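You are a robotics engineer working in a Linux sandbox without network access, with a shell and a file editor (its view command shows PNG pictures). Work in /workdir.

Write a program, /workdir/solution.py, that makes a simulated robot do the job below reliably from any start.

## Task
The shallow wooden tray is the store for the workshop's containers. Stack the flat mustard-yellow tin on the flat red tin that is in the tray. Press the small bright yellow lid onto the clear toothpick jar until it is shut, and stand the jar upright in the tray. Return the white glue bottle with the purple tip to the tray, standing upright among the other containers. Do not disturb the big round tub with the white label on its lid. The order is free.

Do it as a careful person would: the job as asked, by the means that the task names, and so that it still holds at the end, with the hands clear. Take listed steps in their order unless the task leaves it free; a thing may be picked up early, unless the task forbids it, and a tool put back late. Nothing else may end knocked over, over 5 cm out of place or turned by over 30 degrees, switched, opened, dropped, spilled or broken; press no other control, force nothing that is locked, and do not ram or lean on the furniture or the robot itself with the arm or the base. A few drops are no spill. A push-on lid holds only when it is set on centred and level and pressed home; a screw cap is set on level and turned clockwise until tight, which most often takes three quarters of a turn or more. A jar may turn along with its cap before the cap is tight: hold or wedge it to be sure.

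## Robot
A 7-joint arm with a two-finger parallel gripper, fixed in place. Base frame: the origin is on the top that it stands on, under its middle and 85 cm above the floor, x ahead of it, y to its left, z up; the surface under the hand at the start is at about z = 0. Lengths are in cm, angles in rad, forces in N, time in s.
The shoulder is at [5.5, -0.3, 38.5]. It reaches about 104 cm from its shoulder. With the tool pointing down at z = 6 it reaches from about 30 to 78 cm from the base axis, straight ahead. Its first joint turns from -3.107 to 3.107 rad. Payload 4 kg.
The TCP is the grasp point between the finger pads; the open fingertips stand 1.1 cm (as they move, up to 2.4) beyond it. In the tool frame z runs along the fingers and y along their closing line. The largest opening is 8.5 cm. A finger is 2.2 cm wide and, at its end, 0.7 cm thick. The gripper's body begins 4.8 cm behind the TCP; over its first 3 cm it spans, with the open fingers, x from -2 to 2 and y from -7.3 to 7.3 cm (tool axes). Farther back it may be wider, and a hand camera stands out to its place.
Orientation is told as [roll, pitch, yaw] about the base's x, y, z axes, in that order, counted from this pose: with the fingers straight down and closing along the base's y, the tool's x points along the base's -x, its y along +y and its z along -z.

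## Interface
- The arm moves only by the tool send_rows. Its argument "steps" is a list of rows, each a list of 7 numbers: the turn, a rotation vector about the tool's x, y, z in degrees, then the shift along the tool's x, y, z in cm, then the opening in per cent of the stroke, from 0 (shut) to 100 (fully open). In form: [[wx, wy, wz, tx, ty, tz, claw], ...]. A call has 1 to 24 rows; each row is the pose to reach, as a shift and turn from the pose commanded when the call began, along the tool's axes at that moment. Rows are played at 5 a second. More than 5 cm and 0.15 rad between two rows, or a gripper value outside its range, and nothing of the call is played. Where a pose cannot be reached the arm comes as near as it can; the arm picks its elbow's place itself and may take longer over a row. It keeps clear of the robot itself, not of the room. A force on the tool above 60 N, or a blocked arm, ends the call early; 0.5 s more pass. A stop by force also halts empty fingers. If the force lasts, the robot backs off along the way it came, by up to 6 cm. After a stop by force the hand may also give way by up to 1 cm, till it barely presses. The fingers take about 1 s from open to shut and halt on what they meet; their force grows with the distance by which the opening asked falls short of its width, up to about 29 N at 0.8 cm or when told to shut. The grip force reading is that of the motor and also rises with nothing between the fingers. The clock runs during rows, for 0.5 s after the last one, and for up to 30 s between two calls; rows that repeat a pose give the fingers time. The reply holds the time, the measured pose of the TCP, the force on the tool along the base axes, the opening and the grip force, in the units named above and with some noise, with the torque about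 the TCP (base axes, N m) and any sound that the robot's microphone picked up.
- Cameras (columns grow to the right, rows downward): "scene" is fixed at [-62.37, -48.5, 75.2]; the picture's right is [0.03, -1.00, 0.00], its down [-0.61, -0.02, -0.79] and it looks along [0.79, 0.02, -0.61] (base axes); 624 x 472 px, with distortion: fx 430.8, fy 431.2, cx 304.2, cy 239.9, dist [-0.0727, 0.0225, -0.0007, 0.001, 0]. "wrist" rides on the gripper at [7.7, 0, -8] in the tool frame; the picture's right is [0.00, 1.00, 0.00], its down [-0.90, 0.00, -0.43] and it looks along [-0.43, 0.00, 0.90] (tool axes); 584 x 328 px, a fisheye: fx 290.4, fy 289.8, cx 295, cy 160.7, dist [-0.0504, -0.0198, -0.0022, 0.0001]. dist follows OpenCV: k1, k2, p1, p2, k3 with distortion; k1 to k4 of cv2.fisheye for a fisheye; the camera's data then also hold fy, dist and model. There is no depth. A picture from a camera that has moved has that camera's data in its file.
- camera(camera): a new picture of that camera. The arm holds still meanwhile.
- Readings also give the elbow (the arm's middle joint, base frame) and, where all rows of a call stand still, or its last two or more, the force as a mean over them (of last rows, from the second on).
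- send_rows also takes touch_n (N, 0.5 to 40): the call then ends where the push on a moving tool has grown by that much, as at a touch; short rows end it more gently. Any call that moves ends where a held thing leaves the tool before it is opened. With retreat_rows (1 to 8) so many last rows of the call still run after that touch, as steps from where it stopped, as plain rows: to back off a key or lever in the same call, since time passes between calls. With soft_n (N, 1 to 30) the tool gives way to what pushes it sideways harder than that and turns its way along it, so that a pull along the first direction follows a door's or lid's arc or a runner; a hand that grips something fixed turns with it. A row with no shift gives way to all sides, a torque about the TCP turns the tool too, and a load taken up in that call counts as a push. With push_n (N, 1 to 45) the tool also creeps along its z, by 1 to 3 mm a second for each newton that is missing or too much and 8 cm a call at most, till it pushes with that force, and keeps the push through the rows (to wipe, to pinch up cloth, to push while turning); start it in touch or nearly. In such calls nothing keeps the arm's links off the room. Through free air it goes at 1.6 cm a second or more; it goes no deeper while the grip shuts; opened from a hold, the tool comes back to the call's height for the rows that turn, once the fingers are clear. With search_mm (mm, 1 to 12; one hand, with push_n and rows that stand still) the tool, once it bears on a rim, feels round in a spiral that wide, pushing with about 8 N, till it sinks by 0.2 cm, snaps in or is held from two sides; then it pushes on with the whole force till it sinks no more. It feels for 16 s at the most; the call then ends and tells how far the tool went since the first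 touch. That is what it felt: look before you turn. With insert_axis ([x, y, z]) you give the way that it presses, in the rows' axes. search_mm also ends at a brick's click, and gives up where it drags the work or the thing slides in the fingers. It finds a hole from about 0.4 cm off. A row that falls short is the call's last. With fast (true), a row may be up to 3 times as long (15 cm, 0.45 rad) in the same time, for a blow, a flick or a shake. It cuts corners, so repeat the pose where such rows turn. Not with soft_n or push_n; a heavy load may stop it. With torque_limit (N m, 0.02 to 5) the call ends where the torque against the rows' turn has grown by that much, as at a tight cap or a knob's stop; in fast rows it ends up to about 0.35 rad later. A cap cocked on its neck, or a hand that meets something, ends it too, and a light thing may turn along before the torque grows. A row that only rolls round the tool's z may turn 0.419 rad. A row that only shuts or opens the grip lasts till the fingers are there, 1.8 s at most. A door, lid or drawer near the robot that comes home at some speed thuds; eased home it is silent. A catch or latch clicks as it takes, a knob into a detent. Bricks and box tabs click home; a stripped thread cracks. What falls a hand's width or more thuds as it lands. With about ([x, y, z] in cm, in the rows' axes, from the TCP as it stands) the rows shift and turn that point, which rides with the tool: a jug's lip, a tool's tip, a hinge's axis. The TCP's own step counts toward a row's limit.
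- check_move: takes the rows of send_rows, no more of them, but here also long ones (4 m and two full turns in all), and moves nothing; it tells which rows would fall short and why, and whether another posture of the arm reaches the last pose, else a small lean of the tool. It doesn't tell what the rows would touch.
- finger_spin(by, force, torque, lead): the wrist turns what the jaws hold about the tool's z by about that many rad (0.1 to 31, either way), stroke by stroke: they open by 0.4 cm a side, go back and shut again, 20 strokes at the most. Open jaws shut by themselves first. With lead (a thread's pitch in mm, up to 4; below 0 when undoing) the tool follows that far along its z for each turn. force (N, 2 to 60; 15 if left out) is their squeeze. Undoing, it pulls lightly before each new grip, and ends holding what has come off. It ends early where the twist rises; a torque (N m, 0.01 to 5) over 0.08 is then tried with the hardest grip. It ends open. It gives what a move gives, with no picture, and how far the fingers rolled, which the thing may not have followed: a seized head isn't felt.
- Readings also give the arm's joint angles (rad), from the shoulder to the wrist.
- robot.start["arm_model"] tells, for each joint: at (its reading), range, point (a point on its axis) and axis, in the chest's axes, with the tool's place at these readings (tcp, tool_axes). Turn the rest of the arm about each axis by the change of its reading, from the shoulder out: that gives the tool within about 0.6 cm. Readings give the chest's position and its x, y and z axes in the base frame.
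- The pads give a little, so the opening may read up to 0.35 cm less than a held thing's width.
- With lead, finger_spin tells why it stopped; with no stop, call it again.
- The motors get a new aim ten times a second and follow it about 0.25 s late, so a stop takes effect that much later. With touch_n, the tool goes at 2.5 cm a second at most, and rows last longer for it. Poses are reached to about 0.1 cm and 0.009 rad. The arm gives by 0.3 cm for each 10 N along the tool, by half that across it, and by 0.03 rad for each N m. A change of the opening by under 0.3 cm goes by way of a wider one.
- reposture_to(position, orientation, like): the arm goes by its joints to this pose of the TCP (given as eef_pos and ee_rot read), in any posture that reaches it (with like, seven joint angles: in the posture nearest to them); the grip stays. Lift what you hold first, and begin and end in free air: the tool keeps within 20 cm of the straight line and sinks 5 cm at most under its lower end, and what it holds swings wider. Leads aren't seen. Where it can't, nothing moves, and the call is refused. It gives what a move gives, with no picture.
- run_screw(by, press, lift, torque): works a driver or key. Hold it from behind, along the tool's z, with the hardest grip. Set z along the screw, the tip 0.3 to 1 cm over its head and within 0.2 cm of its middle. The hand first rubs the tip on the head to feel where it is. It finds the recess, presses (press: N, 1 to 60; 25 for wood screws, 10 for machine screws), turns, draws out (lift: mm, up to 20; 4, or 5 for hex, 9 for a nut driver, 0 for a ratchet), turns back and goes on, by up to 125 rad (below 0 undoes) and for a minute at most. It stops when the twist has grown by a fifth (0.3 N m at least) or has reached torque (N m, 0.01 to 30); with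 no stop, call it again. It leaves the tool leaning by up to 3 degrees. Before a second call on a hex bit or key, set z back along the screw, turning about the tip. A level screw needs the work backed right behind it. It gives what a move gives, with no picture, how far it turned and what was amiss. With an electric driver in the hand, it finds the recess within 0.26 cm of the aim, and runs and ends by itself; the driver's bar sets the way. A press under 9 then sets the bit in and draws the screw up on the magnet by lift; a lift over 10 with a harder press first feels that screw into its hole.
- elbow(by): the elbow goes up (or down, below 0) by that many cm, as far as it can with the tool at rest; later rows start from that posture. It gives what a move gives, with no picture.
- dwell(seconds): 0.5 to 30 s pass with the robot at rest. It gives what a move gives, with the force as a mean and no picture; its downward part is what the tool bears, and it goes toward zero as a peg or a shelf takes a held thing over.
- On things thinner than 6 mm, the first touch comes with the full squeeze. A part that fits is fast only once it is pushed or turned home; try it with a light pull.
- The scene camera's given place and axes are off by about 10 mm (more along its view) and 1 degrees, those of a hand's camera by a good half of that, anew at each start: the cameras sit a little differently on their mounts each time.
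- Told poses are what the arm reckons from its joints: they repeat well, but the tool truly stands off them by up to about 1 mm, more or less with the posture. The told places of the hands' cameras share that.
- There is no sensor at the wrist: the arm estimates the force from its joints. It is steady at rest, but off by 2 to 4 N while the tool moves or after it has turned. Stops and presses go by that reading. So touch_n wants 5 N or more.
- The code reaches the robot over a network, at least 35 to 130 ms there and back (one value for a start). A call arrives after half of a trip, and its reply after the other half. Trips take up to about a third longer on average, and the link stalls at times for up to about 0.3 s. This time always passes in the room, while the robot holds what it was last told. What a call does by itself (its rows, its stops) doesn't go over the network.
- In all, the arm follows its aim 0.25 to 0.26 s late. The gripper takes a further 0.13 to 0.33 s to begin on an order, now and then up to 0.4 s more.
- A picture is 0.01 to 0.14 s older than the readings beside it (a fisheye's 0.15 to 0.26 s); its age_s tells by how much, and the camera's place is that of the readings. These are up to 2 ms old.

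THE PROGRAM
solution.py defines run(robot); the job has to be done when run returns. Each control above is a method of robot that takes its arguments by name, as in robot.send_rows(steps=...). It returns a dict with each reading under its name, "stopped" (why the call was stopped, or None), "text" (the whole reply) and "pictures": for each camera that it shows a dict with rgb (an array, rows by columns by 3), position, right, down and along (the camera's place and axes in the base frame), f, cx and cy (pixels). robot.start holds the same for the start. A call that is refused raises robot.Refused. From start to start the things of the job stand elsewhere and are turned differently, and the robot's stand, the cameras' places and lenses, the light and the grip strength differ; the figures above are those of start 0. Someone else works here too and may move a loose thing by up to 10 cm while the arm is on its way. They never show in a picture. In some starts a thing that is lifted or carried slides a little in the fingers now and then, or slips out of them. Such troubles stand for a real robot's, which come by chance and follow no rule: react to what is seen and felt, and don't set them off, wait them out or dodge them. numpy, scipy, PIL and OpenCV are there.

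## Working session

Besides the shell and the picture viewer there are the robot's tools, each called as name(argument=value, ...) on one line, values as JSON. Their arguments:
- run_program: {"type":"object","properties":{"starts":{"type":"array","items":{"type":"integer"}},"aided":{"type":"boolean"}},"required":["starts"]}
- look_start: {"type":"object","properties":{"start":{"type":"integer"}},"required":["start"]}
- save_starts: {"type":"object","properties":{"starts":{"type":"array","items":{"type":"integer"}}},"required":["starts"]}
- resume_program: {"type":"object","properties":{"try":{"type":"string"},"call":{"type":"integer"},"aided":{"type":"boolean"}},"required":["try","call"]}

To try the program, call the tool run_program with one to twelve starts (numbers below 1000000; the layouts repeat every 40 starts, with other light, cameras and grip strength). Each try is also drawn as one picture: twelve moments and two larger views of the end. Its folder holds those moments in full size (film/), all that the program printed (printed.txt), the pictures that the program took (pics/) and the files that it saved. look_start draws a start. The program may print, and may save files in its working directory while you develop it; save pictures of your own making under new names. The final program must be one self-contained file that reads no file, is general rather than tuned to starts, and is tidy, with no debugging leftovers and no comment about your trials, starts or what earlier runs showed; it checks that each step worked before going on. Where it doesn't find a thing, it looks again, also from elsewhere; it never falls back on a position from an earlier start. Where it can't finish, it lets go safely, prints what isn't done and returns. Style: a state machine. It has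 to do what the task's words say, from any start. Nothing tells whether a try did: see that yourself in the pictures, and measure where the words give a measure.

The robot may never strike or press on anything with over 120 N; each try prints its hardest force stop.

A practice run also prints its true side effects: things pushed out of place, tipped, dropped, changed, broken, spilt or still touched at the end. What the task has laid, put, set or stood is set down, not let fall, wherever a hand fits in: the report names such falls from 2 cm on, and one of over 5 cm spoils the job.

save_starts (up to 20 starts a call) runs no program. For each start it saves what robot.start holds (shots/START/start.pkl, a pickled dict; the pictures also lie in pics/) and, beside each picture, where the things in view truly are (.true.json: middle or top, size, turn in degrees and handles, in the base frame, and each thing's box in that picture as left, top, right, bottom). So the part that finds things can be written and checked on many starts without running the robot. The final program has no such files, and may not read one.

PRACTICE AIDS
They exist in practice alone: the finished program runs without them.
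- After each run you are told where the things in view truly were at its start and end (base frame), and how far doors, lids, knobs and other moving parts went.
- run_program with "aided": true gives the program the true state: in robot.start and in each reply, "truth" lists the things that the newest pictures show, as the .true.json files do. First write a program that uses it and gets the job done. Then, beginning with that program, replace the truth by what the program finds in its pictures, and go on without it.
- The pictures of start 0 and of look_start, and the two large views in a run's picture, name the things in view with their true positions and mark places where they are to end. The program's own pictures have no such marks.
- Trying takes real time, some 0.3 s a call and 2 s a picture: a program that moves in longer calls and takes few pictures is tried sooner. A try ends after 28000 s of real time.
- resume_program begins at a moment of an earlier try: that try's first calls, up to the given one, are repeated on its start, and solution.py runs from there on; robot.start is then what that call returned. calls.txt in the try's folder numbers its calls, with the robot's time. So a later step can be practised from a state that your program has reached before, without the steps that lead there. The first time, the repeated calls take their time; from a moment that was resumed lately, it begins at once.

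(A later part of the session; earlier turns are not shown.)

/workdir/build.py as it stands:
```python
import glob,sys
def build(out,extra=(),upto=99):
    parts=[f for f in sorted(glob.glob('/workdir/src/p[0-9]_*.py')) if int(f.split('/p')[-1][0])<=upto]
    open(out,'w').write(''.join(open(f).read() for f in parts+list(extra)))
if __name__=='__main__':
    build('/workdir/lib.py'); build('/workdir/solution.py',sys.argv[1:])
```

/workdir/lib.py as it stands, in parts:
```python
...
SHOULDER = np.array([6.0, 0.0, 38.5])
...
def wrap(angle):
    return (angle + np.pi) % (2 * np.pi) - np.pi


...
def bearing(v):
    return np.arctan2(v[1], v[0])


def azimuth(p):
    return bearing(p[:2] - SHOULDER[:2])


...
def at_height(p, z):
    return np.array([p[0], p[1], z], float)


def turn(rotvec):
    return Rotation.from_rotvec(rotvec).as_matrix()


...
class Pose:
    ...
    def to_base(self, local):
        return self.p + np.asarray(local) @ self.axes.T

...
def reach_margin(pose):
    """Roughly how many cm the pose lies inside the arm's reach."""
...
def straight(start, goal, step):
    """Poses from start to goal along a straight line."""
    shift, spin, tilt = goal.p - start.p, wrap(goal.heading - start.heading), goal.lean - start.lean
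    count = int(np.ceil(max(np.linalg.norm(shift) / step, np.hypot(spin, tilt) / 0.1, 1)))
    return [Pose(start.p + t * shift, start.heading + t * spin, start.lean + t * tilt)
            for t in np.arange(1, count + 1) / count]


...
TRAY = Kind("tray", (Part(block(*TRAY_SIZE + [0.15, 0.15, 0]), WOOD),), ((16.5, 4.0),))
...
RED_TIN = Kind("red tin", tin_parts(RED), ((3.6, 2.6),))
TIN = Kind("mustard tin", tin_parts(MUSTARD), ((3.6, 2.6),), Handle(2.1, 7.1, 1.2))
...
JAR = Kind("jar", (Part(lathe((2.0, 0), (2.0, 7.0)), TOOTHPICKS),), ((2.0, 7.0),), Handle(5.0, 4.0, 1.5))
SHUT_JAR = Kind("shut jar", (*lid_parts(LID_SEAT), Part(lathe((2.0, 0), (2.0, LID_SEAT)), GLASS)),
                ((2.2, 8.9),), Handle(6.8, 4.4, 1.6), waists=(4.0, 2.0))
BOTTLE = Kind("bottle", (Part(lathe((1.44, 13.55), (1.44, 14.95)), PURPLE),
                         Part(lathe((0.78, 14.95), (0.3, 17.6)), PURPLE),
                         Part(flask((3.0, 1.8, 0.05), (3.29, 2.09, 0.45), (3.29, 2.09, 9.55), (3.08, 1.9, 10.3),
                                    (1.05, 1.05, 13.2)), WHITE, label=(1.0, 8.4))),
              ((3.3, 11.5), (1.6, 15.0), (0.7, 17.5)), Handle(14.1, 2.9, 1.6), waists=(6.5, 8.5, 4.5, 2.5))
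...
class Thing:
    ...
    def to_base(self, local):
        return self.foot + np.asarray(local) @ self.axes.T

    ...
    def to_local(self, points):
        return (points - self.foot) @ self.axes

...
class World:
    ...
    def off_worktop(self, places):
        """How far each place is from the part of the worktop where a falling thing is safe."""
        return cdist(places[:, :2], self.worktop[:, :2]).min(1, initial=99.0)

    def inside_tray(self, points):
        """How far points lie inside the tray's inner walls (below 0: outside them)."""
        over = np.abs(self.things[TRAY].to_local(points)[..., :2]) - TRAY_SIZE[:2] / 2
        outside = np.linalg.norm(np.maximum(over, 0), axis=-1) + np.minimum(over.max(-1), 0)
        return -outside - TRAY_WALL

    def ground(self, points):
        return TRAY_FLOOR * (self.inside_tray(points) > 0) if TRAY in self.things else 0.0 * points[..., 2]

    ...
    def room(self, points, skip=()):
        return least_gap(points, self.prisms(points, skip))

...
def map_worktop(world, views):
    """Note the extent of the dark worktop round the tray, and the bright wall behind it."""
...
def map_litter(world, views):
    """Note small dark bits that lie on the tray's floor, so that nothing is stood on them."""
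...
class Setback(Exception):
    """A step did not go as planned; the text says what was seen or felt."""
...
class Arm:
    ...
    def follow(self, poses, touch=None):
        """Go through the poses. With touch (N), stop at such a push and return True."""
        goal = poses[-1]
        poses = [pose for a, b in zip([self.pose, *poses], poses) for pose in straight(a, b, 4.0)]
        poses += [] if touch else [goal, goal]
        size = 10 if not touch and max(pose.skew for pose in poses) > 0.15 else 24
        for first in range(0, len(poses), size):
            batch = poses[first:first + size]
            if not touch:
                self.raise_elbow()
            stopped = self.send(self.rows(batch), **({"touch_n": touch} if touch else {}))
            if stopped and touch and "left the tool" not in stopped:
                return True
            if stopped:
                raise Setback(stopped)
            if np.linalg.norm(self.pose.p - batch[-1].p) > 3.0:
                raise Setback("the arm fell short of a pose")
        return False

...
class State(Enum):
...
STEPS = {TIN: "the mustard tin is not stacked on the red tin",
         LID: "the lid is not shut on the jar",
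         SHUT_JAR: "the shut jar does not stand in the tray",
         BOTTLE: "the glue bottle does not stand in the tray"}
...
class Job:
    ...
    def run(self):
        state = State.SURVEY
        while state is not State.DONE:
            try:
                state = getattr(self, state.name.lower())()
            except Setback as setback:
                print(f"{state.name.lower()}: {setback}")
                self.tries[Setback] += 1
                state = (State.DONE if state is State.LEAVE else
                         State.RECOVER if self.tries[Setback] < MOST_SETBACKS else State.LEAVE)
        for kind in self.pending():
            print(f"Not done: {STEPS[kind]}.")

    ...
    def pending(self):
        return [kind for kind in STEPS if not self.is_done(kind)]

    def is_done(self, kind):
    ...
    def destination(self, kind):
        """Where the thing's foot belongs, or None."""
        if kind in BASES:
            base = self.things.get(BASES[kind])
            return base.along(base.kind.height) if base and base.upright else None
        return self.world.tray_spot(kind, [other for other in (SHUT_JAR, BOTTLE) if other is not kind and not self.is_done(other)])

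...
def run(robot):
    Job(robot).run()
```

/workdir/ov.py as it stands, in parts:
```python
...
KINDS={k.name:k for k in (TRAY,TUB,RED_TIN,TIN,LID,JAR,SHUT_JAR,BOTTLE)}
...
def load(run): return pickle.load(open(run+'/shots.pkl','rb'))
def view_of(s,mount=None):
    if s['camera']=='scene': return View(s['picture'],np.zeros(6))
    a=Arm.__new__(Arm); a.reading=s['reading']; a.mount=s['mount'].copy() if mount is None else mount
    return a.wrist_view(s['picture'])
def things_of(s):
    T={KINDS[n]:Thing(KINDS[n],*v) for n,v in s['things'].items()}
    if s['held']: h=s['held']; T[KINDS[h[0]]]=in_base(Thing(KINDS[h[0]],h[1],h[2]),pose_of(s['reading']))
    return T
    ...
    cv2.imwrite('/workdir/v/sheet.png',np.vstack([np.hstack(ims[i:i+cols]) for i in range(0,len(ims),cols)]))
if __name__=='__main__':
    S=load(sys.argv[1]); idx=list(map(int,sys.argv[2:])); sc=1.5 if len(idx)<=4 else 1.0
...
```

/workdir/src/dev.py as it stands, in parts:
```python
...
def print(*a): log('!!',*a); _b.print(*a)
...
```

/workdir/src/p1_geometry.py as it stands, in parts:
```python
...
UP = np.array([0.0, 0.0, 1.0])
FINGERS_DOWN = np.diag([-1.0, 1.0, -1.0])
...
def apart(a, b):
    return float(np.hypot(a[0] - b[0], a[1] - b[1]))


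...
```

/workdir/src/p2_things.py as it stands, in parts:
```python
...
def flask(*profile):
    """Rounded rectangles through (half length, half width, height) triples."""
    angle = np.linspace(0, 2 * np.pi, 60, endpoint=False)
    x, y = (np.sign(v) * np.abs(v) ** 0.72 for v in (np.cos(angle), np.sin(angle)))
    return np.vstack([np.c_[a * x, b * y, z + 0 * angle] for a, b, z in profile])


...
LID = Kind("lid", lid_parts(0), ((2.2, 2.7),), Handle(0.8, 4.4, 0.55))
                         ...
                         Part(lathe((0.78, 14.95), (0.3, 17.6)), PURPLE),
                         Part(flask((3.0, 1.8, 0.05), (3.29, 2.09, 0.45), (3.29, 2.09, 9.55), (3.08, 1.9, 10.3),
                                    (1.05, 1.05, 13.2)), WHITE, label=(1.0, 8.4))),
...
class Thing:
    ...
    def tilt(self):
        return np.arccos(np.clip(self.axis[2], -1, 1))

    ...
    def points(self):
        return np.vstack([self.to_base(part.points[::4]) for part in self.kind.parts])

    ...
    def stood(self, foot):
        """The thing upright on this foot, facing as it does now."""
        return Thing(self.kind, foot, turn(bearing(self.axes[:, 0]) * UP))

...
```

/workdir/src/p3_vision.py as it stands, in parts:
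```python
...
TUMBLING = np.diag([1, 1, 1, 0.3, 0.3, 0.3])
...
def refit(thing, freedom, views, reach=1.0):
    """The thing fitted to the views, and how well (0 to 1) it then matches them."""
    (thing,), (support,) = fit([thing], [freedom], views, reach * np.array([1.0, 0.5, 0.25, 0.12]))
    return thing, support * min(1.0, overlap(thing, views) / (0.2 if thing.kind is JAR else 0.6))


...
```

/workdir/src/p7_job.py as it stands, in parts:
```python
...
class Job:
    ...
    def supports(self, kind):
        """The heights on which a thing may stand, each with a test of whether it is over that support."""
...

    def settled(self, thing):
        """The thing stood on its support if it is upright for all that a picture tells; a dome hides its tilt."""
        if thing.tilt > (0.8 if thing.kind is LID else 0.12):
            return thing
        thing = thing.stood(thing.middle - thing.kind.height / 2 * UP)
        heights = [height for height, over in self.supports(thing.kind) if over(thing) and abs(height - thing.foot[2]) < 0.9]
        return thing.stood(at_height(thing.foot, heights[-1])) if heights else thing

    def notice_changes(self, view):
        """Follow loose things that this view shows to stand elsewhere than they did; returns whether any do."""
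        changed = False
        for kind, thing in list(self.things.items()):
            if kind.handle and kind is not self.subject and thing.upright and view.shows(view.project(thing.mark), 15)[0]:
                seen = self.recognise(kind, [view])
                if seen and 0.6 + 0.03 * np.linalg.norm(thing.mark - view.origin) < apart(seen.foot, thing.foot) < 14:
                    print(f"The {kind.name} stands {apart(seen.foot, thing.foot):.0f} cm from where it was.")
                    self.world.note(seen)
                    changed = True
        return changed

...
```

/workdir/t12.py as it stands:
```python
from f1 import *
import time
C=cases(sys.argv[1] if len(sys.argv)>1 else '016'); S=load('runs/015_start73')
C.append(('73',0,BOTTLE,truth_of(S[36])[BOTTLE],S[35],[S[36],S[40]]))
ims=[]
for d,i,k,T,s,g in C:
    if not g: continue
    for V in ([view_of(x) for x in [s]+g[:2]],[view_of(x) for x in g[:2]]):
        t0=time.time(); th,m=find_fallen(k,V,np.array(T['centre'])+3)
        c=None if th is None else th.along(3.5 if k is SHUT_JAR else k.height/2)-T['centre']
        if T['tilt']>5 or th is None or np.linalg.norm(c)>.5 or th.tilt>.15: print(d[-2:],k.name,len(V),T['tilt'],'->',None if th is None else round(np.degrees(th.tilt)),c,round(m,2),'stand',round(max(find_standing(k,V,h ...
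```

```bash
        steep = view_pose(self.things[move.kind].mark, 14, grip.heading, grip.lean, aside=0.25)
        if (move.home and move.kind is LID and reach_margin(steep) > 0
                and self.world.room(steep.to_base(hand_points(move.opening))) > 1):
            self.travel(steep)
            grip = check(arm.look(), 1.8)
            self.travel(grip.shifted(rise * UP))
            if self.recognise(LID, [arm.look()]) is None:
                raise Setback("the lid is not seen where it was")
        else:
            self.travel(grip.shifted(rise * UP))
            grip = check(arm.look(), 1.8)
        arm.slide(grip.shifted(rise * UP))
        if arm.slide(grip, step=0.5, touch=TOUCH + 2):
            self.shaken = True
            raise Setback(f"the fingers met something on the way down to the {move.kind.name}")
        return State.GRASP

    def grasp(self):
        arm, move = self.arm, self.move
        thing = self.things[move.kind]
        before, match = refit(thing, FLOATING, [arm.look().whole()], 0.6)
        if thing.upright and (match < 0.4 or abs(arm.pose.to_tool(before.along(move.handle.height))[1]) > 0.7):
            raise Setback(f"the {move.kind.name} is not between the fingers")
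        arm.grip(move.handle.width - SQUEEZE)
        if abs(arm.width - move.handle.width) > 0.6:
            raise Setback(f"the fingers shut to {arm.width} cm on the {move.kind.name}")
        arm.wait(0.5)
        pose = arm.pose
        after, _ = refit(before, FLOATING, [arm.look().whole()], 0.7)
        pushed = pose.axes[:, 1] * (pose.axes[:, 1] @ (after.foot - before.foot))
        self.held, self.held_seen = in_tool(replace(thing, foot=thing.foot + pushed), pose), in_tool(after, pose)
        self.slid, self.tries[State.CARRY] = 0.0, 0
        arm.slide(pose.shifted(HEADROOM * UP), step=0.5)
        return State.CARRY

    def carry(self):
        arm, world, move = self.arm, self.world, self.move
        self.tries[State.CARRY] += 1
        self.final, _ = plan_placing(world, move, self.held, arm.roll)
        if self.final is None or self.tries[State.CARRY] > 8:
            raise Setback(f"no way is found to set the {move.kind.name} down")
        base = self.things.get(BASES.get(move.kind)) if move.home else None
        preview = base and plan_preview(world, base.along(0.7 * base.kind.height), self.final, self.held, arm.width)
        goal = preview or overhead(world, self.final, self.held, arm.width)

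        route = plan_route(world, arm.pose, arm.roll, goal, arm.width, self.held)
        for leg in np.array_split(route, 1 + len(route) // 13):
            arm.follow(list(leg))
            view = arm.look()
            if self.watch_load(view):
                if move.home and (move.kind is LID or (self.slid > 1.0 and apart(arm.pose.p, goal.p) > 10)):
                    raise Setback(f"the {move.kind.name} needs a fresh grip")
                return State.CARRY

        carried = in_base(self.held, arm.pose)
        view = view.past([carried.shape(part) for part in carried.kind.parts])
        if base:
            seen = self.recognise(base.kind, [view])
            if seen is None:
                world.unsure.add(base.kind)
                raise Setback(f"the {base.kind.name} is not seen where it was")
            world.note(seen)
            self.move = replace(move, spot=self.destination(move.kind))
            if apart(seen.foot, base.foot) > 1.0:
                return State.CARRY
            self.final = self.final.shifted(self.move.spot - move.spot)
            self.travel(overhead(world, self.final, self.held, arm.width))
        elif self.notice_changes(view) and world.floor_gap(move.spot[None], move.kind)[0] < 1.0:
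            raise Setback(f"the place for the {move.kind.name} is no longer free")
        return State.PRESS if base and move.kind is LID else State.SET_DOWN

    def set_down(self):
        arm, move, final = self.arm, self.move, self.final
        spare = max(hand_height(self.world, final, arm.width) - 0.2, 0.0)
        near, lowest = final.shifted(1.0 * UP), final.shifted(-min(spare, 1.0 if move.home else 7.0) * UP)
        touched = arm.follow(straight(arm.pose, near, 0.5) + straight(near, lowest, 0.2), TOUCH)
        if arm.pose.p[2] > final.p[2] + 0.6:
            self.watch_load(arm.look())
            if in_base(self.held, arm.pose).points[:, 2].min() > move.spot[2] + (0.6 if move.home else 1.5):
                self.world.litter = np.vstack([self.world.litter, move.spot])
                self.shaken = True
                raise Setback(f"the {move.kind.name} met something on the way down")
        if move.home and not touched:
            raise Setback(f"the {move.kind.name} did not touch down at the expected height")
        thing = in_base(self.held, arm.pose)
        self.fallen.discard(move.kind)
        self.let_go(thing if move.tilt else thing.stood(at_height(thing.foot, move.spot[2])))
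        return State.INSPECT

    def press(self):
        arm, jar, rim = self.arm, self.things[JAR], self.final

        def entered():
            return arm.pose.p[2] < rim.p[2] - 0.45

        arm.sounds = ""
        arm.slide(rim.shifted(0.5 * UP), step=0.5)
        if not arm.slide(rim.shifted(-1.3 * UP), step=0.08, touch=TOUCH - 1):
            raise Setback("the lid met no jar")
        if not entered():
            arm.feel_in()
        if not entered():
            arm.slide(rim.shifted(HEADROOM * UP), step=0.5)
            raise Setback("the lid does not go onto the jar")
        for force in PRESS_FORCES:
            if "snap" not in arm.sounds:
                arm.slide(arm.pose.shifted(-1.3 * UP), step=0.1, touch=force)
        foot = at_height(in_base(self.held, arm.pose).foot, jar.foot[2])
        del self.things[JAR], self.things[LID]
        self.subject = SHUT_JAR
        self.let_go(Thing(SHUT_JAR, foot))
        return State.INSPECT

    def inspect(self):
        kind, world = self.subject, self.world
        if (world.knows(kind) and self.examine(kind, self.things[kind].mark)) or self.search(kind):
            return State.CHOOSE
        print(f"inspect: the {kind.name} is not found")
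        if kind is SHUT_JAR and self.search(JAR):
            print("The jar is open.")
            self.things[LID] = replace(self.things.pop(SHUT_JAR), kind=LID)
            world.unsure.add(LID)
        return State.CHOOSE

    def recover(self):
        arm, world = self.arm, self.world
        if not self.surveyed:
            return State.SURVEY if self.tries[State.SURVEY] < MOST_SURVEYS else State.LEAVE
        if self.held and arm.holding:
            carried = in_base(self.held, arm.pose)
            for tilt, spot in product((0.0, np.pi / 2, np.pi), world.spot_under(carried) + world.free_spots(carried)):
                self.move, self.tries[State.CARRY] = replace(self.move, spot=spot, tilt=tilt, home=False), 0
                if plan_placing(world, self.move, self.held, arm.roll)[0]:
                    return State.CARRY
            return State.LEAVE
        if self.held:
            lost = in_base(self.held, arm.pose)
            world.note(lost.stood(at_height(lost.foot, world.ground(lost.foot))))
            world.unsure.add(lost.kind)
            self.fallen.add(lost.kind)
            self.held, self.shaken = None, True
        if self.move:
            arm.grip(max(arm.width, self.move.opening))
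        arm.rise(float(np.clip(CRUISE_HEIGHT - arm.pose.p[2], 0.5, 12)))
        return State.INSPECT if self.subject else State.CHOOSE

    def review(self):
        self.shaken, self.reviewed = False, True
        centre, side = self.things[TRAY].along(TRAY.height), np.copysign(1.0, self.arm.roll)
        views = [self.look_at(centre, 32, azimuth(centre) + side * roll) for roll in (1.2, 0.0, -1.2)]
        for kind in (BOTTLE, SHUT_JAR, JAR, LID, TIN, RED_TIN):
            if not self.world.knows(kind) or (kind is RED_TIN and self.is_done(TIN)):
                continue
            mark = self.things[kind].mark
            showing = [view for view in views if view.shows(view.project(mark), 15)[0]]
            thing = showing and self.recognise(kind, showing)
            if thing:
                self.world.note(thing)
            elif showing and not self.examine(kind, mark):
                self.world.unsure.add(kind)
        return State.CHOOSE

    def leave(self):
        arm = self.arm
        if self.held and arm.holding:
            arm.slide(arm.pose.shifted(-max(hand_height(self.world, arm.pose, arm.width) - 0.3, 0) * UP), step=0.3, touch=TOUCH)
            self.fallen.add(self.held.kind)
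            self.let_go(in_base(self.held, arm.pose))
        arm.rise(max(30.0 - arm.pose.p[2], 0.5))
        return State.DONE


def run(robot):
    Job(robot).run()
EOF
python - <<'EOF'
p='/workdir/src/dev.py'; s=open(p).read()
s=s.replace('''    def dwell(s,**k)''','''    def elbow(s,**k):
        e=s.last['elbow']; r=s.last=s.r.elbow(**k); s.n+=1
        log(f"   #{s.n} t{r['clock']:.0f} ELBOW {k['by']:.1f} {np.array(e)}->{np.array(r['elbow'])} p{np.array(r['eef_pos'])} q{np.array(r['joint angles'])}",r['stopped'] or ''); return r
    def reposture_to(s,**k):
        r=s.last=s.r.reposture_to(**k); s.n+=1
        log(f"** #{s.n} t{r['clock']:.0f} REPOSTURE p{np.array(r['eef_pos'])} q{np.array(r['joint angles'])}",r['stopped'] or ''); return r
    def dwell(s,**k)''')
s=s.replace("w{r['gripper_width']} q","w{r['gripper_width']} f{r['finger_force']:.0f} q")
s=s.replace('''def _recognise(self,kind,views):
    t=_rec(self,kind,views)''','''def _recognise(self,kind,views,near=None):
    t=_rec(self,kind,views,near)''')
s=s.replace("        if name in('survey','inspect'","        if name=='choose' and r is State.APPROACH: m=self.move; log(f'  move {m.kind.name} h{m.handle.height} w{m.handle.width} o{m.opening:.1f} l{m.grip.lean:.1f} r{m.grip.roll:.2f} -> {m.spot} tilt{m.tilt:.1f} home{m.home}')\n        if name in('survey','inspect'")
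s=s.replace("things={a.name","unsure=[a.name for a in j.world.unsure],world=(j.world.walls,j.world.worktop,j.world.litter) if len(_SHOTS)%10==0 else None,things={a.name")
s=s.replace("def run(robot):\n    j=_CUR['job']=Job(_Robot(robot))\n","def _setup(j,robot): pass\ndef run(robot):\n    j=_CUR['job']=Job(_Robot(robot)); _setup(j,robot)\n")
s=s.replace("log('END',[k.name for k in j.pending()],round(_time.process_time()))","log('END',[k.name for k in j.pending()],round(_time.process_time()),'s cpu',round(j.arm.reading['clock']),'s')")
open(p,'w').write(s)
EOF
python build.py src/dev.py && python -m pyflakes lib.py 2>/dev/null | head; python t12.py | grep -E "lid|73"
```

```text
41 lid 3 0 -> 40 [ 0.05 -0.12  0.46] 0.98 stand 0.52 1.8s
41 lid 2 0 -> 39 [ 0.07 -0.11  0.37] 0.99 stand 0.55 1.2s
47 lid 2 180 -> 64 [-0.03 -0.15  0.13] 0.0 stand 0.0 0.9s
47 lid 1 180 -> 54 [ 0.8  -0.88  4.51] 0.0 stand 0.0 0.5s
48 lid 3 0 -> 10 [-0.09  0.16 -0.04] 1.0 stand 0.91 1.5s
48 lid 2 0 -> 15 [-0.09  0.17 -0.1 ] 1.0 stand 0.97 1.2s
50 lid 3 180 -> 170 [0.21 0.   0.2 ] 0.49 stand 0.0 1.8s
50 lid 2 180 -> 176 [0.18 0.   0.27] 0.3 stand 0.0 1.1s
52 lid 2 0 -> 19 [ 0.16 -0.05  0.14] 1.0 stand 0.99 1.2s
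52 lid 1 0 -> 21 [ 0.17 -0.06 -0.02] 1.0 stand 1.0 0.8s
54 lid 3 109 -> 108 [ 0.07 -0.22  0.02] 0.81 stand 0.16 2.2s
54 lid 2 109 -> 108 [ 0.08 -0.23  0.03] 0.8 stand 0.13 1.3s
58 lid 3 0 -> 20 [-0.17  0.   -0.02] 0.99 stand 0.85 1.5s
58 lid 2 0 -> 20 [-0.15  0.02 -0.12] 1.0 stand 0.94 0.9s
73 bottle 3 90 -> 90 [ 0.16  0.04 -0.1 ] 0.49 stand 0.0 2.4s
73 bottle 2 90 -> 90 [ 0.17  0.04 -0.05] 0.38 stand 0.0 1.6s
```

```bash
cd /workdir && cat > ed.py <<'EOF'
def edit(p,*pairs):
    p='/workdir/src/'+p; s=open(p).read()
    for a,b in pairs:
        assert a in s,(p,a)
        s=s.replace(a,b)
    open(p,'w').write(s)
def between(p,a,b,new):
    p='/workdir/src/'+p; s=open(p).read(); i=s.index(a); j=s.index(b,i) if b else len(s)
    open(p,'w').write(s[:i]+new+s[j:])
EOF
python - <<'EOF'
from ed import *
between('p3_vision.py','    chosen = []\n','    matches = [refit(guess, TUMBLING','''    chosen = []
    for _, guess in sorted(guesses, key=lambda guess: -guess[0]):
        new_tilt = all(abs(guess.tilt - other.tilt) > 0.1 for other in chosen)
        distinct = len(chosen) < 5 and all(guess.axis @ other.axis < 0.96 or apart(guess.mark, other.mark) > 2 for other in chosen)
        if (new_tilt or distinct) and guess.points[:, 2].min() > -1.5:
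            chosen.append(guess)
''')
EOF
python build.py src/dev.py; sed -i 's/        t0=time.time(); th,m/        W=World(things={a:b for a,b in things_of(s).items() if a is not k}); V=[v.past(W.in_front(v,k,np.array(T["centre"]) if d!="73" else np.array([37.,-28,2]))) for v in V]\n        t0=time.time(); th,m/' t12.py; python t12.py | grep -v " 0 ->"
```

```text
42 shut jar 3 88 -> 89 [ 0.18 -0.05 -0.16] 0.84 stand 0.07 1.5s
42 shut jar 2 88 -> 89 [ 0.19 -0.06 -0.16] 0.83 stand 0.04 1.0s
47 lid 2 180 -> 172 [-0.18 -0.03 -0.24] 0.93 stand 0.0 0.8s
47 lid 1 180 -> 175 [-0.12 -0.07 -0.01] 0.92 stand 0.0 0.5s
49 shut jar 3 66 -> 66 [-0.03 -0.12  0.01] 0.83 stand 0.11 1.6s
49 shut jar 2 66 -> 66 [-0.04 -0.1   0.  ] 0.82 stand 0.11 1.2s
50 lid 3 180 -> 170 [ 0.23 -0.01  0.26] 0.91 stand 0.0 1.1s
50 lid 2 180 -> 176 [ 0.21  0.3  -0.51] 0.89 stand 0.0 0.8s
54 lid 3 109 -> 108 [ 0.07 -0.23  0.02] 0.81 stand 0.16 1.5s
54 lid 2 109 -> 108 [ 0.08 -0.23  0.03] 0.81 stand 0.13 1.0s
54 bottle 3 75 -> 75 [ 0.03 -0.07  0.15] 0.96 stand 0.07 3.5s
54 bottle 2 75 -> 75 [ 0.04 -0.06  0.14] 0.97 stand 0.04 1.8s
56 shut jar 3 88 -> 89 [ 0.18  0.04 -0.06] 0.9 stand 0.07 1.7s
56 shut jar 2 88 -> 88 [ 0.17  0.04 -0.07] 0.87 stand 0.04 1.0s
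58 mustard tin 3 35 -> 35 [-0.17 -0.02  0.15] 0.99 stand 0.28 0.8s
58 mustard tin 2 35 -> 35 [-0.16 -0.01  0.1 ] 1.0 stand 0.27 0.6s
58 bottle 3 90 -> 90 [-0.13  0.04  0.07] 0.94 stand 0.07 4.1s
58 bottle 2 90 -> 90 [-0.12  0.05  0.08] 0.94 stand 0.04 2.6s
73 bottle 3 90 -> 97 [-0.02  0.12  0.57] 0.74 stand 0.0 0.9s
73 bottle 2 90 -> 96 [0.03 0.18 0.53] 0.81 stand 0.0 0.5s
```

```bash
cd /workdir && python - <<'EOF'
from ed import *
between('p7_job.py','    def settled(self','    def notice_changes','''    def settled(self, thing):
        """The thing brought to rest on its support, and level where a picture cannot tell its small tilt."""
        if thing.tilt < (0.8 if thing.kind is LID else 0.12):
            thing = thing.stood(thing.middle - thing.kind.height / 2 * UP)
        elif thing.tilt > 2.75:
            thing = Thing(thing.kind, thing.middle + thing.kind.height / 2 * UP, FINGERS_DOWN)
        gaps = [thing.points[:, 2].min() - height for height, over in self.supports(thing.kind) if over(thing)]
        return replace(thing, foot=thing.foot - next((gap for gap in gaps if abs(gap) < 0.8), 0.0) * UP)

''')
edit('p2_things.py',("flask((3.0, 1.8, 0.05)","flask((3.0, 1.8, 0.0)"))
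EOF
python build.py src/dev.py
```

```text
(no output)
```

run_program(starts=[73,60,80,55], aided=true)

```text
start 73: the program crashed; ended at 0 s after 2 calls; force stops 0; side effects: none; picture: runs/017_start73/film.png
truly, at the start (base frame, cm): wax tin middle [19.8, -19.8, 1.2], turned -45.0 degrees; stain tin middle [42.1, -22.3, 1.6], turned -45.0 degrees; toothpick jar middle [31.1, -8.5, 3.5], turned -45.0 degrees; parts tray top [40.3, -30.4, 0.4], turned -45.0 degrees; glue bottle middle [48.2, -66.5, 8.8], turned 130.0 degrees; wood filler tub middle [34.0, -33.2, 4.8], turned -45.0 degrees; lid middle [34.0, -33.2, 9.2], turned -45.0 degrees; wax tin lid middle [19.8, -19.8, 2.2], turned -45.0 degrees; parts tray middle [40.3, -30.4, 2.0], turned -45.0 degrees
truly, at the end (base frame, cm): wax tin middle [19.8, -19.8, 1.2], turned -45.0 degrees; stain tin middle [42.1, -22.3, 1.6], turned -45.0 degrees; toothpick jar middle [31.1, -8.5, 3.5], turned -45.0 degrees; parts tray top [40.3, -30.4, 0.4], turned -45.0 degrees; glue bottle middle [48.2, -66.5, 8.8], turned 130.0 degrees; wood filler tub middle [34.0, -33.2, 4.8], turned -45.0 degrees; lid middle [34.0, -33.2, 9.2], turned -45.0 degrees; wax tin lid middle [19.8, -19.8, 2.2], turned -45.0 degrees; parts tray middle [40.3, -30.4, 2.0], turned -45.0 degrees
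Traceback (most recent call last):
  File "solution.py", line 1763, in run
    try: j.run()
         ~~~~~^^
  File "solution.py", line 1273, in run
    state = getattr(self, state.name.lower())()
  File "solution.py", line 1740, in g
    r=f(self)
  File "solution.py", line 1458, in survey
    self.travel(Pose(at_height(centre, max(arm.pose.p[2], 30.0)), azimuth(centre) + np.clip(arm.roll, -2.6, 2.6)))
    ~~~~~~~~~~~^^^^^^^^^^^^^^^^^^^^^^^^^^^^^^^^^^^^^^^^^^^^^^^^^^^^^^^^^^^^^^^^^^^^^^^^^^^^^^^^^^^^^^^^^^^^^^^^^^^
  File "solution.py", line 1328, in travel
    arm.follow(plan_route(self.world, arm.pose, arm.roll, goal, arm.width, self.held))
               ~~~~~~~~~~^^^^^^^^^^^^^^^^^^^^^^^^^^^^^^^^^^^^^^^^^^^^^^^^^^^^^^^^^^^^
  File "solution.py", line 1074, in plan_route
    best = min(routes, key=lambda poses: drop_risk(world, held, poses), default=None) if held else next(routes, None)
                                                                                                   ~~~~^^^^^^^^^^^^^^
  File "solution.py", line 1073, in <genexpr>
    routes = (poses for poses in routes if min(reach_margin(pose) for pose in poses[1:]) > least_reach)
                                 ^^^^^^
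  File "solution.py", line 1072, in <genexpr>
    routes = (raised(world, course(start, roll, goal, bulge, step, staged), shape, step, cruise, skip) for bulge in bulges)
                            ~~~~~~^^^^^^^^^^^^^^^^^^^^^^^^^^^^^^^^^^^^^^^^
  File "solution.py", line 1033, in course
    stages = np.array([(roll, start.lean)] + [(roll, 0), (goal.roll, 0)] * staged + [(goal.roll, goal.lean)])
                                             ~~~~~~~~~~~~~~~~~~~~~~~~~~~~^~~~~~~~
TypeError: can't multiply sequence by non-int of type 'numpy.bool'

start 60: the program crashed; ended at 0 s after 2 calls; force stops 0; side effects: none; picture: runs/017_start60/film.png
truly, at the start (base frame, cm): wax tin middle [19.8, -19.8, 1.2], turned -45.0 degrees; stain tin middle [42.1, -22.3, 1.6], turned -45.0 degrees; toothpick jar middle [31.1, -8.5, 3.5], turned -45.0 degrees; glue bottle middle [54.3, -65.7, 8.8], turned -161.0 degrees; wood filler tub middle [34.0, -33.2, 4.8], turned -45.0 degrees; lid middle [34.0, -33.2, 9.2], turned -45.0 degrees; parts tray middle [40.3, -30.4, 2.0], turned -45.0 degrees; stain tin lid middle [42.1, -22.3, 2.5], turned -45.0 degrees; wax tin lid middle [19.8, -19.8, 2.2], turned -45.0 degrees; toothpick middle [31.9, -9.7, 3.5], turned 97.0 degrees; toothpick middle [31.1, -9.7, 3.5], turned -45.0 degrees; toothpick middle [31.3, -9.6, 3.6], turned 81.0 degrees; toothpick middle [30.4, -9.6, 3.5], turned -168.0 degrees; toothpick middle [32.2, -9.3, 3.6], turned -138.0 degrees; toothpick middle [31.1, -9.3, 3.6], turned 65.0 degrees; toothpick middle [30.8, -9.3, 3.5], turned -77.0 degrees
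truly, at the end (base frame, cm): wax tin middle [19.8, -19.8, 1.2], turned -45.0 degrees; stain tin middle [42.1, -22.3, 1.6], turned -45.0 degrees; toothpick jar middle [31.1, -8.5, 3.5], turned -45.0 degrees; glue bottle middle [54.3, -65.7, 8.8], turned -161.0 degrees; wood filler tub middle [34.0, -33.2, 4.8], turned -45.0 degrees; lid middle [34.0, -33.2, 9.2], turned -45.0 degrees; parts tray middle [40.3, -30.4, 2.0], turned -45.0 degrees; stain tin lid middle [42.1, -22.3, 2.5], turned -45.0 degrees; wax tin lid middle [19.8, -19.8, 2.2], turned -45.0 degrees; toothpick middle [31.9, -9.7, 3.5], turned 97.0 degrees; toothpick middle [31.1, -9.7, 3.5], turned -45.0 degrees; toothpick middle [31.3, -9.6, 3.6], turned 81.0 degrees; toothpick middle [30.4, -9.6, 3.5], turned -168.0 degrees; toothpick middle [32.2, -9.3, 3.6], turned -138.0 degrees; toothpick middle [30.8, -9.3, 3.5], turned -77.0 degrees; toothpick middle [32.5, -9.0, 3.6], turned -122.0 degrees
Traceback (most recent call last):
  File "solution.py", line 1763, in run
    try: j.run()
         ~~~~~^^
  File "solution.py", line 1273, in run
    state = getattr(self, state.name.lower())()
  File "solution.py", line 1740, in g
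    r=f(self)
  File "solution.py", line 1458, in survey
    self.travel(Pose(at_height(centre, max(arm.pose.p[2], 30.0)), azimuth(centre) + np.clip(arm.roll, -2.6, 2.6)))
    ~~~~~~~~~~~^^^^^^^^^^^^^^^^^^^^^^^^^^^^^^^^^^^^^^^^^^^^^^^^^^^^^^^^^^^^^^^^^^^^^^^^^^^^^^^^^^^^^^^^^^^^^^^^^^^
  File "solution.py", line 1328, in travel
    arm.follow(plan_route(self.world, arm.pose, arm.roll, goal, arm.width, self.held))
               ~~~~~~~~~~^^^^^^^^^^^^^^^^^^^^^^^^^^^^^^^^^^^^^^^^^^^^^^^^^^^^^^^^^^^^
  File "solution.py", line 1074, in plan_route
    best = min(routes, key=lambda poses: drop_risk(world, held, poses), default=None) if held else next(routes, None)
                                                                                                   ~~~~^^^^^^^^^^^^^^
  File "solution.py", line 1073, in <genexpr>
    routes = (poses for poses in routes if min(reach_margin(pose) for pose in poses[1:]) > least_reach)
                                 ^^^^^^
  File "solution.py", line 1072, in <genexpr>
    routes = (raised(world, course(start, roll, goal, bulge, step, staged), shape, step, cruise, skip) for bulge in bulges)
                            ~~~~~~^^^^^^^^^^^^^^^^^^^^^^^^^^^^^^^^^^^^^^^^
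  File "solution.py", line 1033, in course
    stages = np.array([(roll, start.lean)] + [(roll, 0), (goal.roll, 0)] * staged + [(goal.roll, goal.lean)])
                                             ~~~~~~~~~~~~~~~~~~~~~~~~~~~~^~~~~~~~
TypeError: can't multiply sequence by non-int of type 'numpy.bool'

start 80: the program crashed; ended at 0 s after 2 calls; force stops 0; side effects: none; picture: runs/017_start80/film.png
truly, at the start (base frame, cm): wax tin middle [5.0, -28.0, 1.2], turned -90.0 degrees; stain tin middle [19.0, -45.5, 1.6], turned -90.0 degrees; toothpick jar middle [21.0, -28.0, 3.5], turned -90.0 degrees; parts tray top [12.0, -50.0, 0.4], turned -90.0 degrees; glue bottle middle [11.2, -94.8, 8.8], turned -56.0 degrees; wood filler tub middle [5.5, -47.5, 4.8], turned -90.0 degrees; stain tin lid middle [19.0, -45.5, 2.5], turned -90.0 degrees; lid middle [5.5, -47.5, 9.2], turned -90.0 degrees; wax tin lid middle [5.0, -28.0, 2.2], turned -90.0 degrees; parts tray middle [12.0, -50.0, 2.0], turned -90.0 degrees
truly, at the end (base frame, cm): wax tin middle [5.0, -28.0, 1.2], turned -90.0 degrees; stain tin middle [19.0, -45.5, 1.6], turned -90.0 degrees; toothpick jar middle [21.0, -28.0, 3.5], turned -90.0 degrees; parts tray top [12.0, -50.0, 0.4], turned -90.0 degrees; glue bottle middle [11.2, -94.8, 8.8], turned -56.0 degrees; wood filler tub middle [5.5, -47.5, 4.8], turned -90.0 degrees; stain tin lid middle [19.0, -45.5, 2.5], turned -90.0 degrees; lid middle [5.5, -47.5, 9.2], turned -90.0 degrees; wax tin lid middle [5.0, -28.0, 2.2], turned -90.0 degrees; parts tray middle [12.0, -50.0, 2.0], turned -90.0 degrees
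Traceback (most recent call last):
  File "solution.py", line 1763, in run
    try: j.run()
         ~~~~~^^
  File "solution.py", line 1273, in run
    state = getattr(self, state.name.lower())()
  File "solution.py", line 1740, in g
    r=f(self)
  File "solution.py", line 1458, in survey
    self.travel(Pose(at_height(centre, max(arm.pose.p[2], 30.0)), azimuth(centre) + np.clip(arm.roll, -2.6, 2.6)))
    ~~~~~~~~~~~^^^^^^^^^^^^^^^^^^^^^^^^^^^^^^^^^^^^^^^^^^^^^^^^^^^^^^^^^^^^^^^^^^^^^^^^^^^^^^^^^^^^^^^^^^^^^^^^^^^
  File "solution.py", line 1328, in travel
    arm.follow(plan_route(self.world, arm.pose, arm.roll, goal, arm.width, self.held))
               ~~~~~~~~~~^^^^^^^^^^^^^^^^^^^^^^^^^^^^^^^^^^^^^^^^^^^^^^^^^^^^^^^^^^^^
  File "solution.py", line 1074, in plan_route
    best = min(routes, key=lambda poses: drop_risk(world, held, poses), default=None) if held else next(routes, None)
                                                                                                   ~~~~^^^^^^^^^^^^^^
  File "solution.py", line 1073, in <genexpr>
    routes = (poses for poses in routes if min(reach_margin(pose) for pose in poses[1:]) > least_reach)
                                 ^^^^^^
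  File "solution.py", line 1072, in <genexpr>
    routes = (raised(world, course(start, roll, goal, bulge, step, staged), shape, step, cruise, skip) for bulge in bulges)
                            ~~~~~~^^^^^^^^^^^^^^^^^^^^^^^^^^^^^^^^^^^^^^^^
  File "solution.py", line 1033, in course
    stages = np.array([(roll, start.lean)] + [(roll, 0), (goal.roll, 0)] * staged + [(goal.roll, goal.lean)])
                                             ~~~~~~~~~~~~~~~~~~~~~~~~~~~~^~~~~~~~
TypeError: can't multiply sequence by non-int of type 'numpy.bool'

start 55: the program crashed; ended at 0 s after 2 calls; force stops 0; side effects: none; picture: runs/017_start55/film.png
truly, at the start (base frame, cm): wax tin middle [5.0, -28.0, 1.2], turned -90.0 degrees; toothpick jar middle [21.0, -28.0, 3.5], turned -90.0 degrees; parts tray top [12.0, -50.0, 0.4], turned -90.0 degrees; glue bottle middle [4.5, -74.5, 8.8], turned -42.0 degrees; wood filler tub middle [5.5, -47.5, 4.8], turned -90.0 degrees; lid middle [5.5, -47.5, 9.2], turned -90.0 degrees; stain tin lid middle [19.0, -45.5, 2.5], turned -90.0 degrees; parts tray middle [12.0, -50.0, 2.0], turned -90.0 degrees; wax tin lid middle [5.0, -28.0, 2.2], turned -90.0 degrees; toothpick jar lid middle [22.0, -73.0, 1.4], turned -90.0 degrees
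truly, at the end (base frame, cm): wax tin middle [5.0, -28.0, 1.2], turned -90.0 degrees; toothpick jar middle [21.0, -28.0, 3.5], turned -90.0 degrees; parts tray top [12.0, -50.0, 0.4], turned -90.0 degrees; glue bottle middle [4.5, -74.5, 8.8], turned -42.0 degrees; wood filler tub middle [5.5, -47.5, 4.8], turned -90.0 degrees; lid middle [5.5, -47.5, 9.2], turned -90.0 degrees; stain tin lid middle [19.0, -45.5, 2.5], turned -90.0 degrees; parts tray middle [12.0, -50.0, 2.0], turned -90.0 degrees; wax tin lid middle [5.0, -28.0, 2.2], turned -90.0 degrees; toothpick jar lid middle [22.0, -73.0, 1.4], turned -90.0 degrees
Traceback (most recent call last):
  File "solution.py", line 1763, in run
    try: j.run()
         ~~~~~^^
  File "solution.py", line 1273, in run
    state = getattr(self, state.name.lower())()
  File "solution.py", line 1740, in g
    r=f(self)
  File "solution.py", line 1458, in survey
    self.travel(Pose(at_height(centre, max(arm.pose.p[2], 30.0)), azimuth(centre) + np.clip(arm.roll, -2.6, 2.6)))
    ~~~~~~~~~~~^^^^^^^^^^^^^^^^^^^^^^^^^^^^^^^^^^^^^^^^^^^^^^^^^^^^^^^^^^^^^^^^^^^^^^^^^^^^^^^^^^^^^^^^^^^^^^^^^^^
  File "solution.py", line 1328, in travel
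    arm.follow(plan_route(self.world, arm.pose, arm.roll, goal, arm.width, self.held))
               ~~~~~~~~~~^^^^^^^^^^^^^^^^^^^^^^^^^^^^^^^^^^^^^^^^^^^^^^^^^^^^^^^^^^^^
  File "solution.py", line 1074, in plan_route
    best = min(routes, key=lambda poses: drop_risk(world, held, poses), default=None) if held else next(routes, None)
                                                                                                   ~~~~^^^^^^^^^^^^^^
  File "solution.py", line 1073, in <genexpr>
    routes = (poses for poses in routes if min(reach_margin(pose) for pose in poses[1:]) > least_reach)
                                 ^^^^^^
  File "solution.py", line 1072, in <genexpr>
    routes = (raised(world, course(start, roll, goal, bulge, step, staged), shape, step, cruise, skip) for bulge in bulges)
                            ~~~~~~^^^^^^^^^^^^^^^^^^^^^^^^^^^^^^^^^^^^^^^^
  File "solution.py", line 1033, in course
    stages = np.array([(roll, start.lean)] + [(roll, 0), (goal.roll, 0)] * staged + [(goal.roll, goal.lean)])
                                             ~~~~~~~~~~~~~~~~~~~~~~~~~~~~^~~~~~~~
TypeError: can't multiply sequence by non-int of type 'numpy.bool'
```

```bash
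cd /workdir && python - <<'EOF'
from ed import *
edit('p5_planning.py',("[(roll, 0), (goal.roll, 0)] * staged +","([(roll, 0), (goal.roll, 0)] if staged else []) +"))
EOF
python build.py src/dev.py
cat > mkworlds.py <<'EOF'
import glob
from ov import *
out={}
for d in sorted(glob.glob('runs/01[015]_*')):
    S=load(d)
    if len(S)<20: continue
    s=[x for x in S if x['state']=='approach'][0]; W=World(things=things_of(s))
    V=[view_of(x,s['mount']) for x in S if x['state']=='survey' and x['camera']=='wrist'][1:]
    map_worktop(W,V[:3]); map_litter(W,V)
    out[d.split('start')[-1]]=(s['things'],W.walls,W.worktop,W.litter)
pickle.dump(out,open('worlds.pkl','wb')); print(len(out),[len(v[2]) for v in out.values()])
EOF
python mkworlds.py
cat > sim.py <<'EOF'
"""kinematic mock: python sim.py mode n"""
import sys,time,pickle,traceback
import lib
from ov import *
WORLDS=pickle.load(open('worlds.pkl','rb'))
class V:
    origin=np.zeros(3)
    def whole(s): return s
    def past(s,x): return s
    def project(s,p): return np.zeros((1,2))
    def shows(s,p,b=0): return [True]
class MockArm(Arm):
    def __init__(s,job,p):
        s.job=job; s.P=p; s.w=8.5; s.claw=100; s.sounds=''; s.dist=0; s.trace=[]; s.worst=9
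    pose=property(lambda s:s.P); roll=property(lambda s:s.P.roll); twisted=False; width=property(lambda s:s.w)
    def follow(s,poses,touch=None):
        j=s.job
        for p in [q for a,b in zip([s.P,*poses],poses) for q in straight(a,b,1.0)]:
            if touch and j.held and j.final and p.p[2]<j.final.p[2]-(0.8 if j.move.kind is LID and j.move.home else 0.1): s.sounds='snap'; s.P=p; return True
            s.P=p; s.trace.append(p)
            if reach_margin(p)<-2.5: raise Setback('the arm fell short of a pose')
        return False
    def grip(s,o):
        j=s.job; s.claw=100*o/8.5; s.w=j.move.handle.width if o<j.move.handle.width else round(o,1)
    def wait(s,t): pass
    def look(s): return V()
class MockJob(Job):
    def __init__(s,name,start):
        lib.Arm=lambda r:None; Job.__init__(s,None); th,s.world.walls,s.world.worktop,s.world.litter=WORLDS[name]
        s.things.update({KINDS[n]:Thing(KINDS[n],*v) for n,v in th.items()}); s.arm=MockArm(s,Pose(at_height(s.things[TRAY].foot,30),azimuth(s.things[TRAY].foot))); s.moves=[]; s.msgs=[]
    def survey(s): s.surveyed=True; return State.CHOOSE
    def recognise(s,kind,views,near=None):
        t=s.things[kind]; return t
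    def notice_changes(s,v): return False
    def sightings(s,k,v): return [s.things[k].mark]
    def watch_load(s,v): return False
    def approach(s):
        m=s.move; s.moves.append(f"{m.kind.name[-3:]}:h{m.handle.height:.0f},l{m.grip.lean:.1f},r{m.grip.roll:.1f}>"+('H' if m.home else f'{m.tilt:.0f}')); return Job.approach(s)
    def let_go(s,t):
        s.moves[-1]+=f'(l{s.arm.pose.lean:.1f},r{s.arm.pose.roll:.1f})'; Job.let_go(s,t)
lib.refit=lambda t,f,v,r=1:(t,1.0)
def surface(t):
    pts=[t.to_base(p.points[::2]) for p in t.kind.parts]
    ring=t.kind.parts[-1].points; 
    if t.kind in (BOTTLE,SHUT_JAR):
        r=ring[60:120:2] if t.kind is BOTTLE else ring[:60:2]
        pts+=[t.to_base(r+[0,0,z]) for z in np.arange(1,9 if t.kind is BOTTLE else 6)]
    return np.vstack(pts)
def scatter(j,kind,rng,intray):
    W=j.world
    for _ in range(3000):
        tray=j.things[TRAY]
        c=tray.to_base([rng.uniform(-13,13),rng.uniform(-9,9),0]) if intray else (tray.to_base([rng.uniform(-14,22),rng.uniform(-42 if kind is BOTTLE else -26,26),0]))
        tilt={LID:rng.choice([0,np.pi/2,np.pi]),TIN:rng.choice([0,0,.5])}.get(kind) if kind in (LID,TIN) else np.pi/2-(rng.uniform(0,.4) if rng.random()<.3 else 0)
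        ax=turn(rng.uniform(0,6.28)*UP)@turn([tilt,0,0]); t=Thing(kind,c-ax[:,2]*kind.height/2,ax)
        t=replace(t,foot=t.foot+(W.ground(c)-t.points[:,2].min())*UP)
        if (W.inside_tray(c)>0)==intray and W.room(surface(t),(kind,))>0.0 and W.off_worktop(c[None])[0]<3 and apart(c,SHOULDER)<85: return t
def trial(name,kind,rng,intray):
    j=MockJob(name,0); T=j.things; lib.print=lambda *a:j.msgs.append(' '.join(map(str,a)))
    if kind:
        order=list(STEPS)
        for k in order[:order.index(kind)]:
            if k is LID: T[SHUT_JAR]=Thing(SHUT_JAR,T.pop(JAR).foot); del T[LID]
            else: T[k]=Thing(k,j.destination(k))
        t=scatter(j,kind,rng,intray)
        if t is None: return None
        T[kind]=t; j.fallen.add(kind); j.start_thing=t; j.start_things=dict(T)
        for k in order[order.index(kind)+1:]: j.tries[k]=99 if k is not SHUT_JAR or kind is not LID else 99
    t0=time.time(); j.run(); j.cpu=time.time()-t0
    j.ok=not j.pending() if not kind else all(j.is_done(k) for k in order[:order.index(kind)+1])
    return j
if __name__=='__main__':
    kind={'tin':TIN,'lid':LID,'jar':SHUT_JAR,'bottle':BOTTLE}.get(sys.argv[1]); intray=sys.argv[2]=='in'; names=list(WORLDS); ok=n=0; cpu=[]; mv=[]
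    for i in (range(int(sys.argv[3])) if len(sys.argv)<5 else map(int,sys.argv[4:])):
        rng=np.random.default_rng(i); j=trial(names[i%len(names)],kind,rng,intray)
        if j is None: continue
        n+=1; ok+=j.ok; cpu.append(j.cpu); mv.append(len(j.moves)); msgs=[m for m in j.msgs if not m.startswith('Not done')]
        if not j.ok or msgs or len(sys.argv)>4:
            t=j.start_thing if kind else None; tr=j.things[TRAY]; sg=np.sign(tr.to_local(j.things[RED_TIN].foot)[0])
            print(i,names[i%len(names)],'OK' if j.ok else 'FAIL',*( [np.round(tr.to_local(t.middle)[:2]*sg,0),f'tilt{t.tilt:.1f} az{np.degrees(wrap(bearing(t.axis)-azimuth(t.middle))):.0f}'] if kind else []),*j.moves[:4],dict(Counter(m[:45] for m in msgs)))
    print(sys.argv[1:3],ok,'/',n,'cpu',np.round([np.mean(cpu),max(cpu)],1),'moves',round(np.mean(mv),1))
EOF
python sim.py none out 26; python sim.py none out 0 0 5 9
```

```text
26 [1012, 942, 959, 882, 894, 971, 1026, 953, 878, 907, 921, 1009, 1039, 909, 907, 943, 911, 852, 848, 936, 954, 980, 1004, 937, 922, 886]
['none', 'out'] 26 / 26 cpu [2.2 2.6] moves 4.0
0 13 OK tin:h2,l0.0,r0.0>H(l0.0,r-0.5) lid:h1,l0.0,r0.0>H(l0.0,r0.0) jar:h7,l-0.1,r0.0>H(l-0.1,r0.5) tle:h14,l0.0,r-0.5>H(l0.0,r-0.5) {}
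5 43 OK tin:h2,l-0.1,r0.2>H(l-0.1,r-0.7) lid:h1,l0.0,r0.0>H(l0.0,r0.0) jar:h7,l-0.1,r0.0>H(l-0.1,r0.3) tle:h14,l0.7,r0.0>H(l0.7,r0.0) {}
9 49 OK tin:h2,l-0.1,r0.2>H(l-0.1,r-0.7) lid:h1,l0.0,r0.7>H(l0.0,r0.0) jar:h7,l-0.1,r0.0>H(l-0.1,r0.5) tle:h14,l0.3,r0.0>H(l0.3,r0.0) {}
['none', 'out'] 3 / 3 cpu [2.4 2.4] moves 4.0
```

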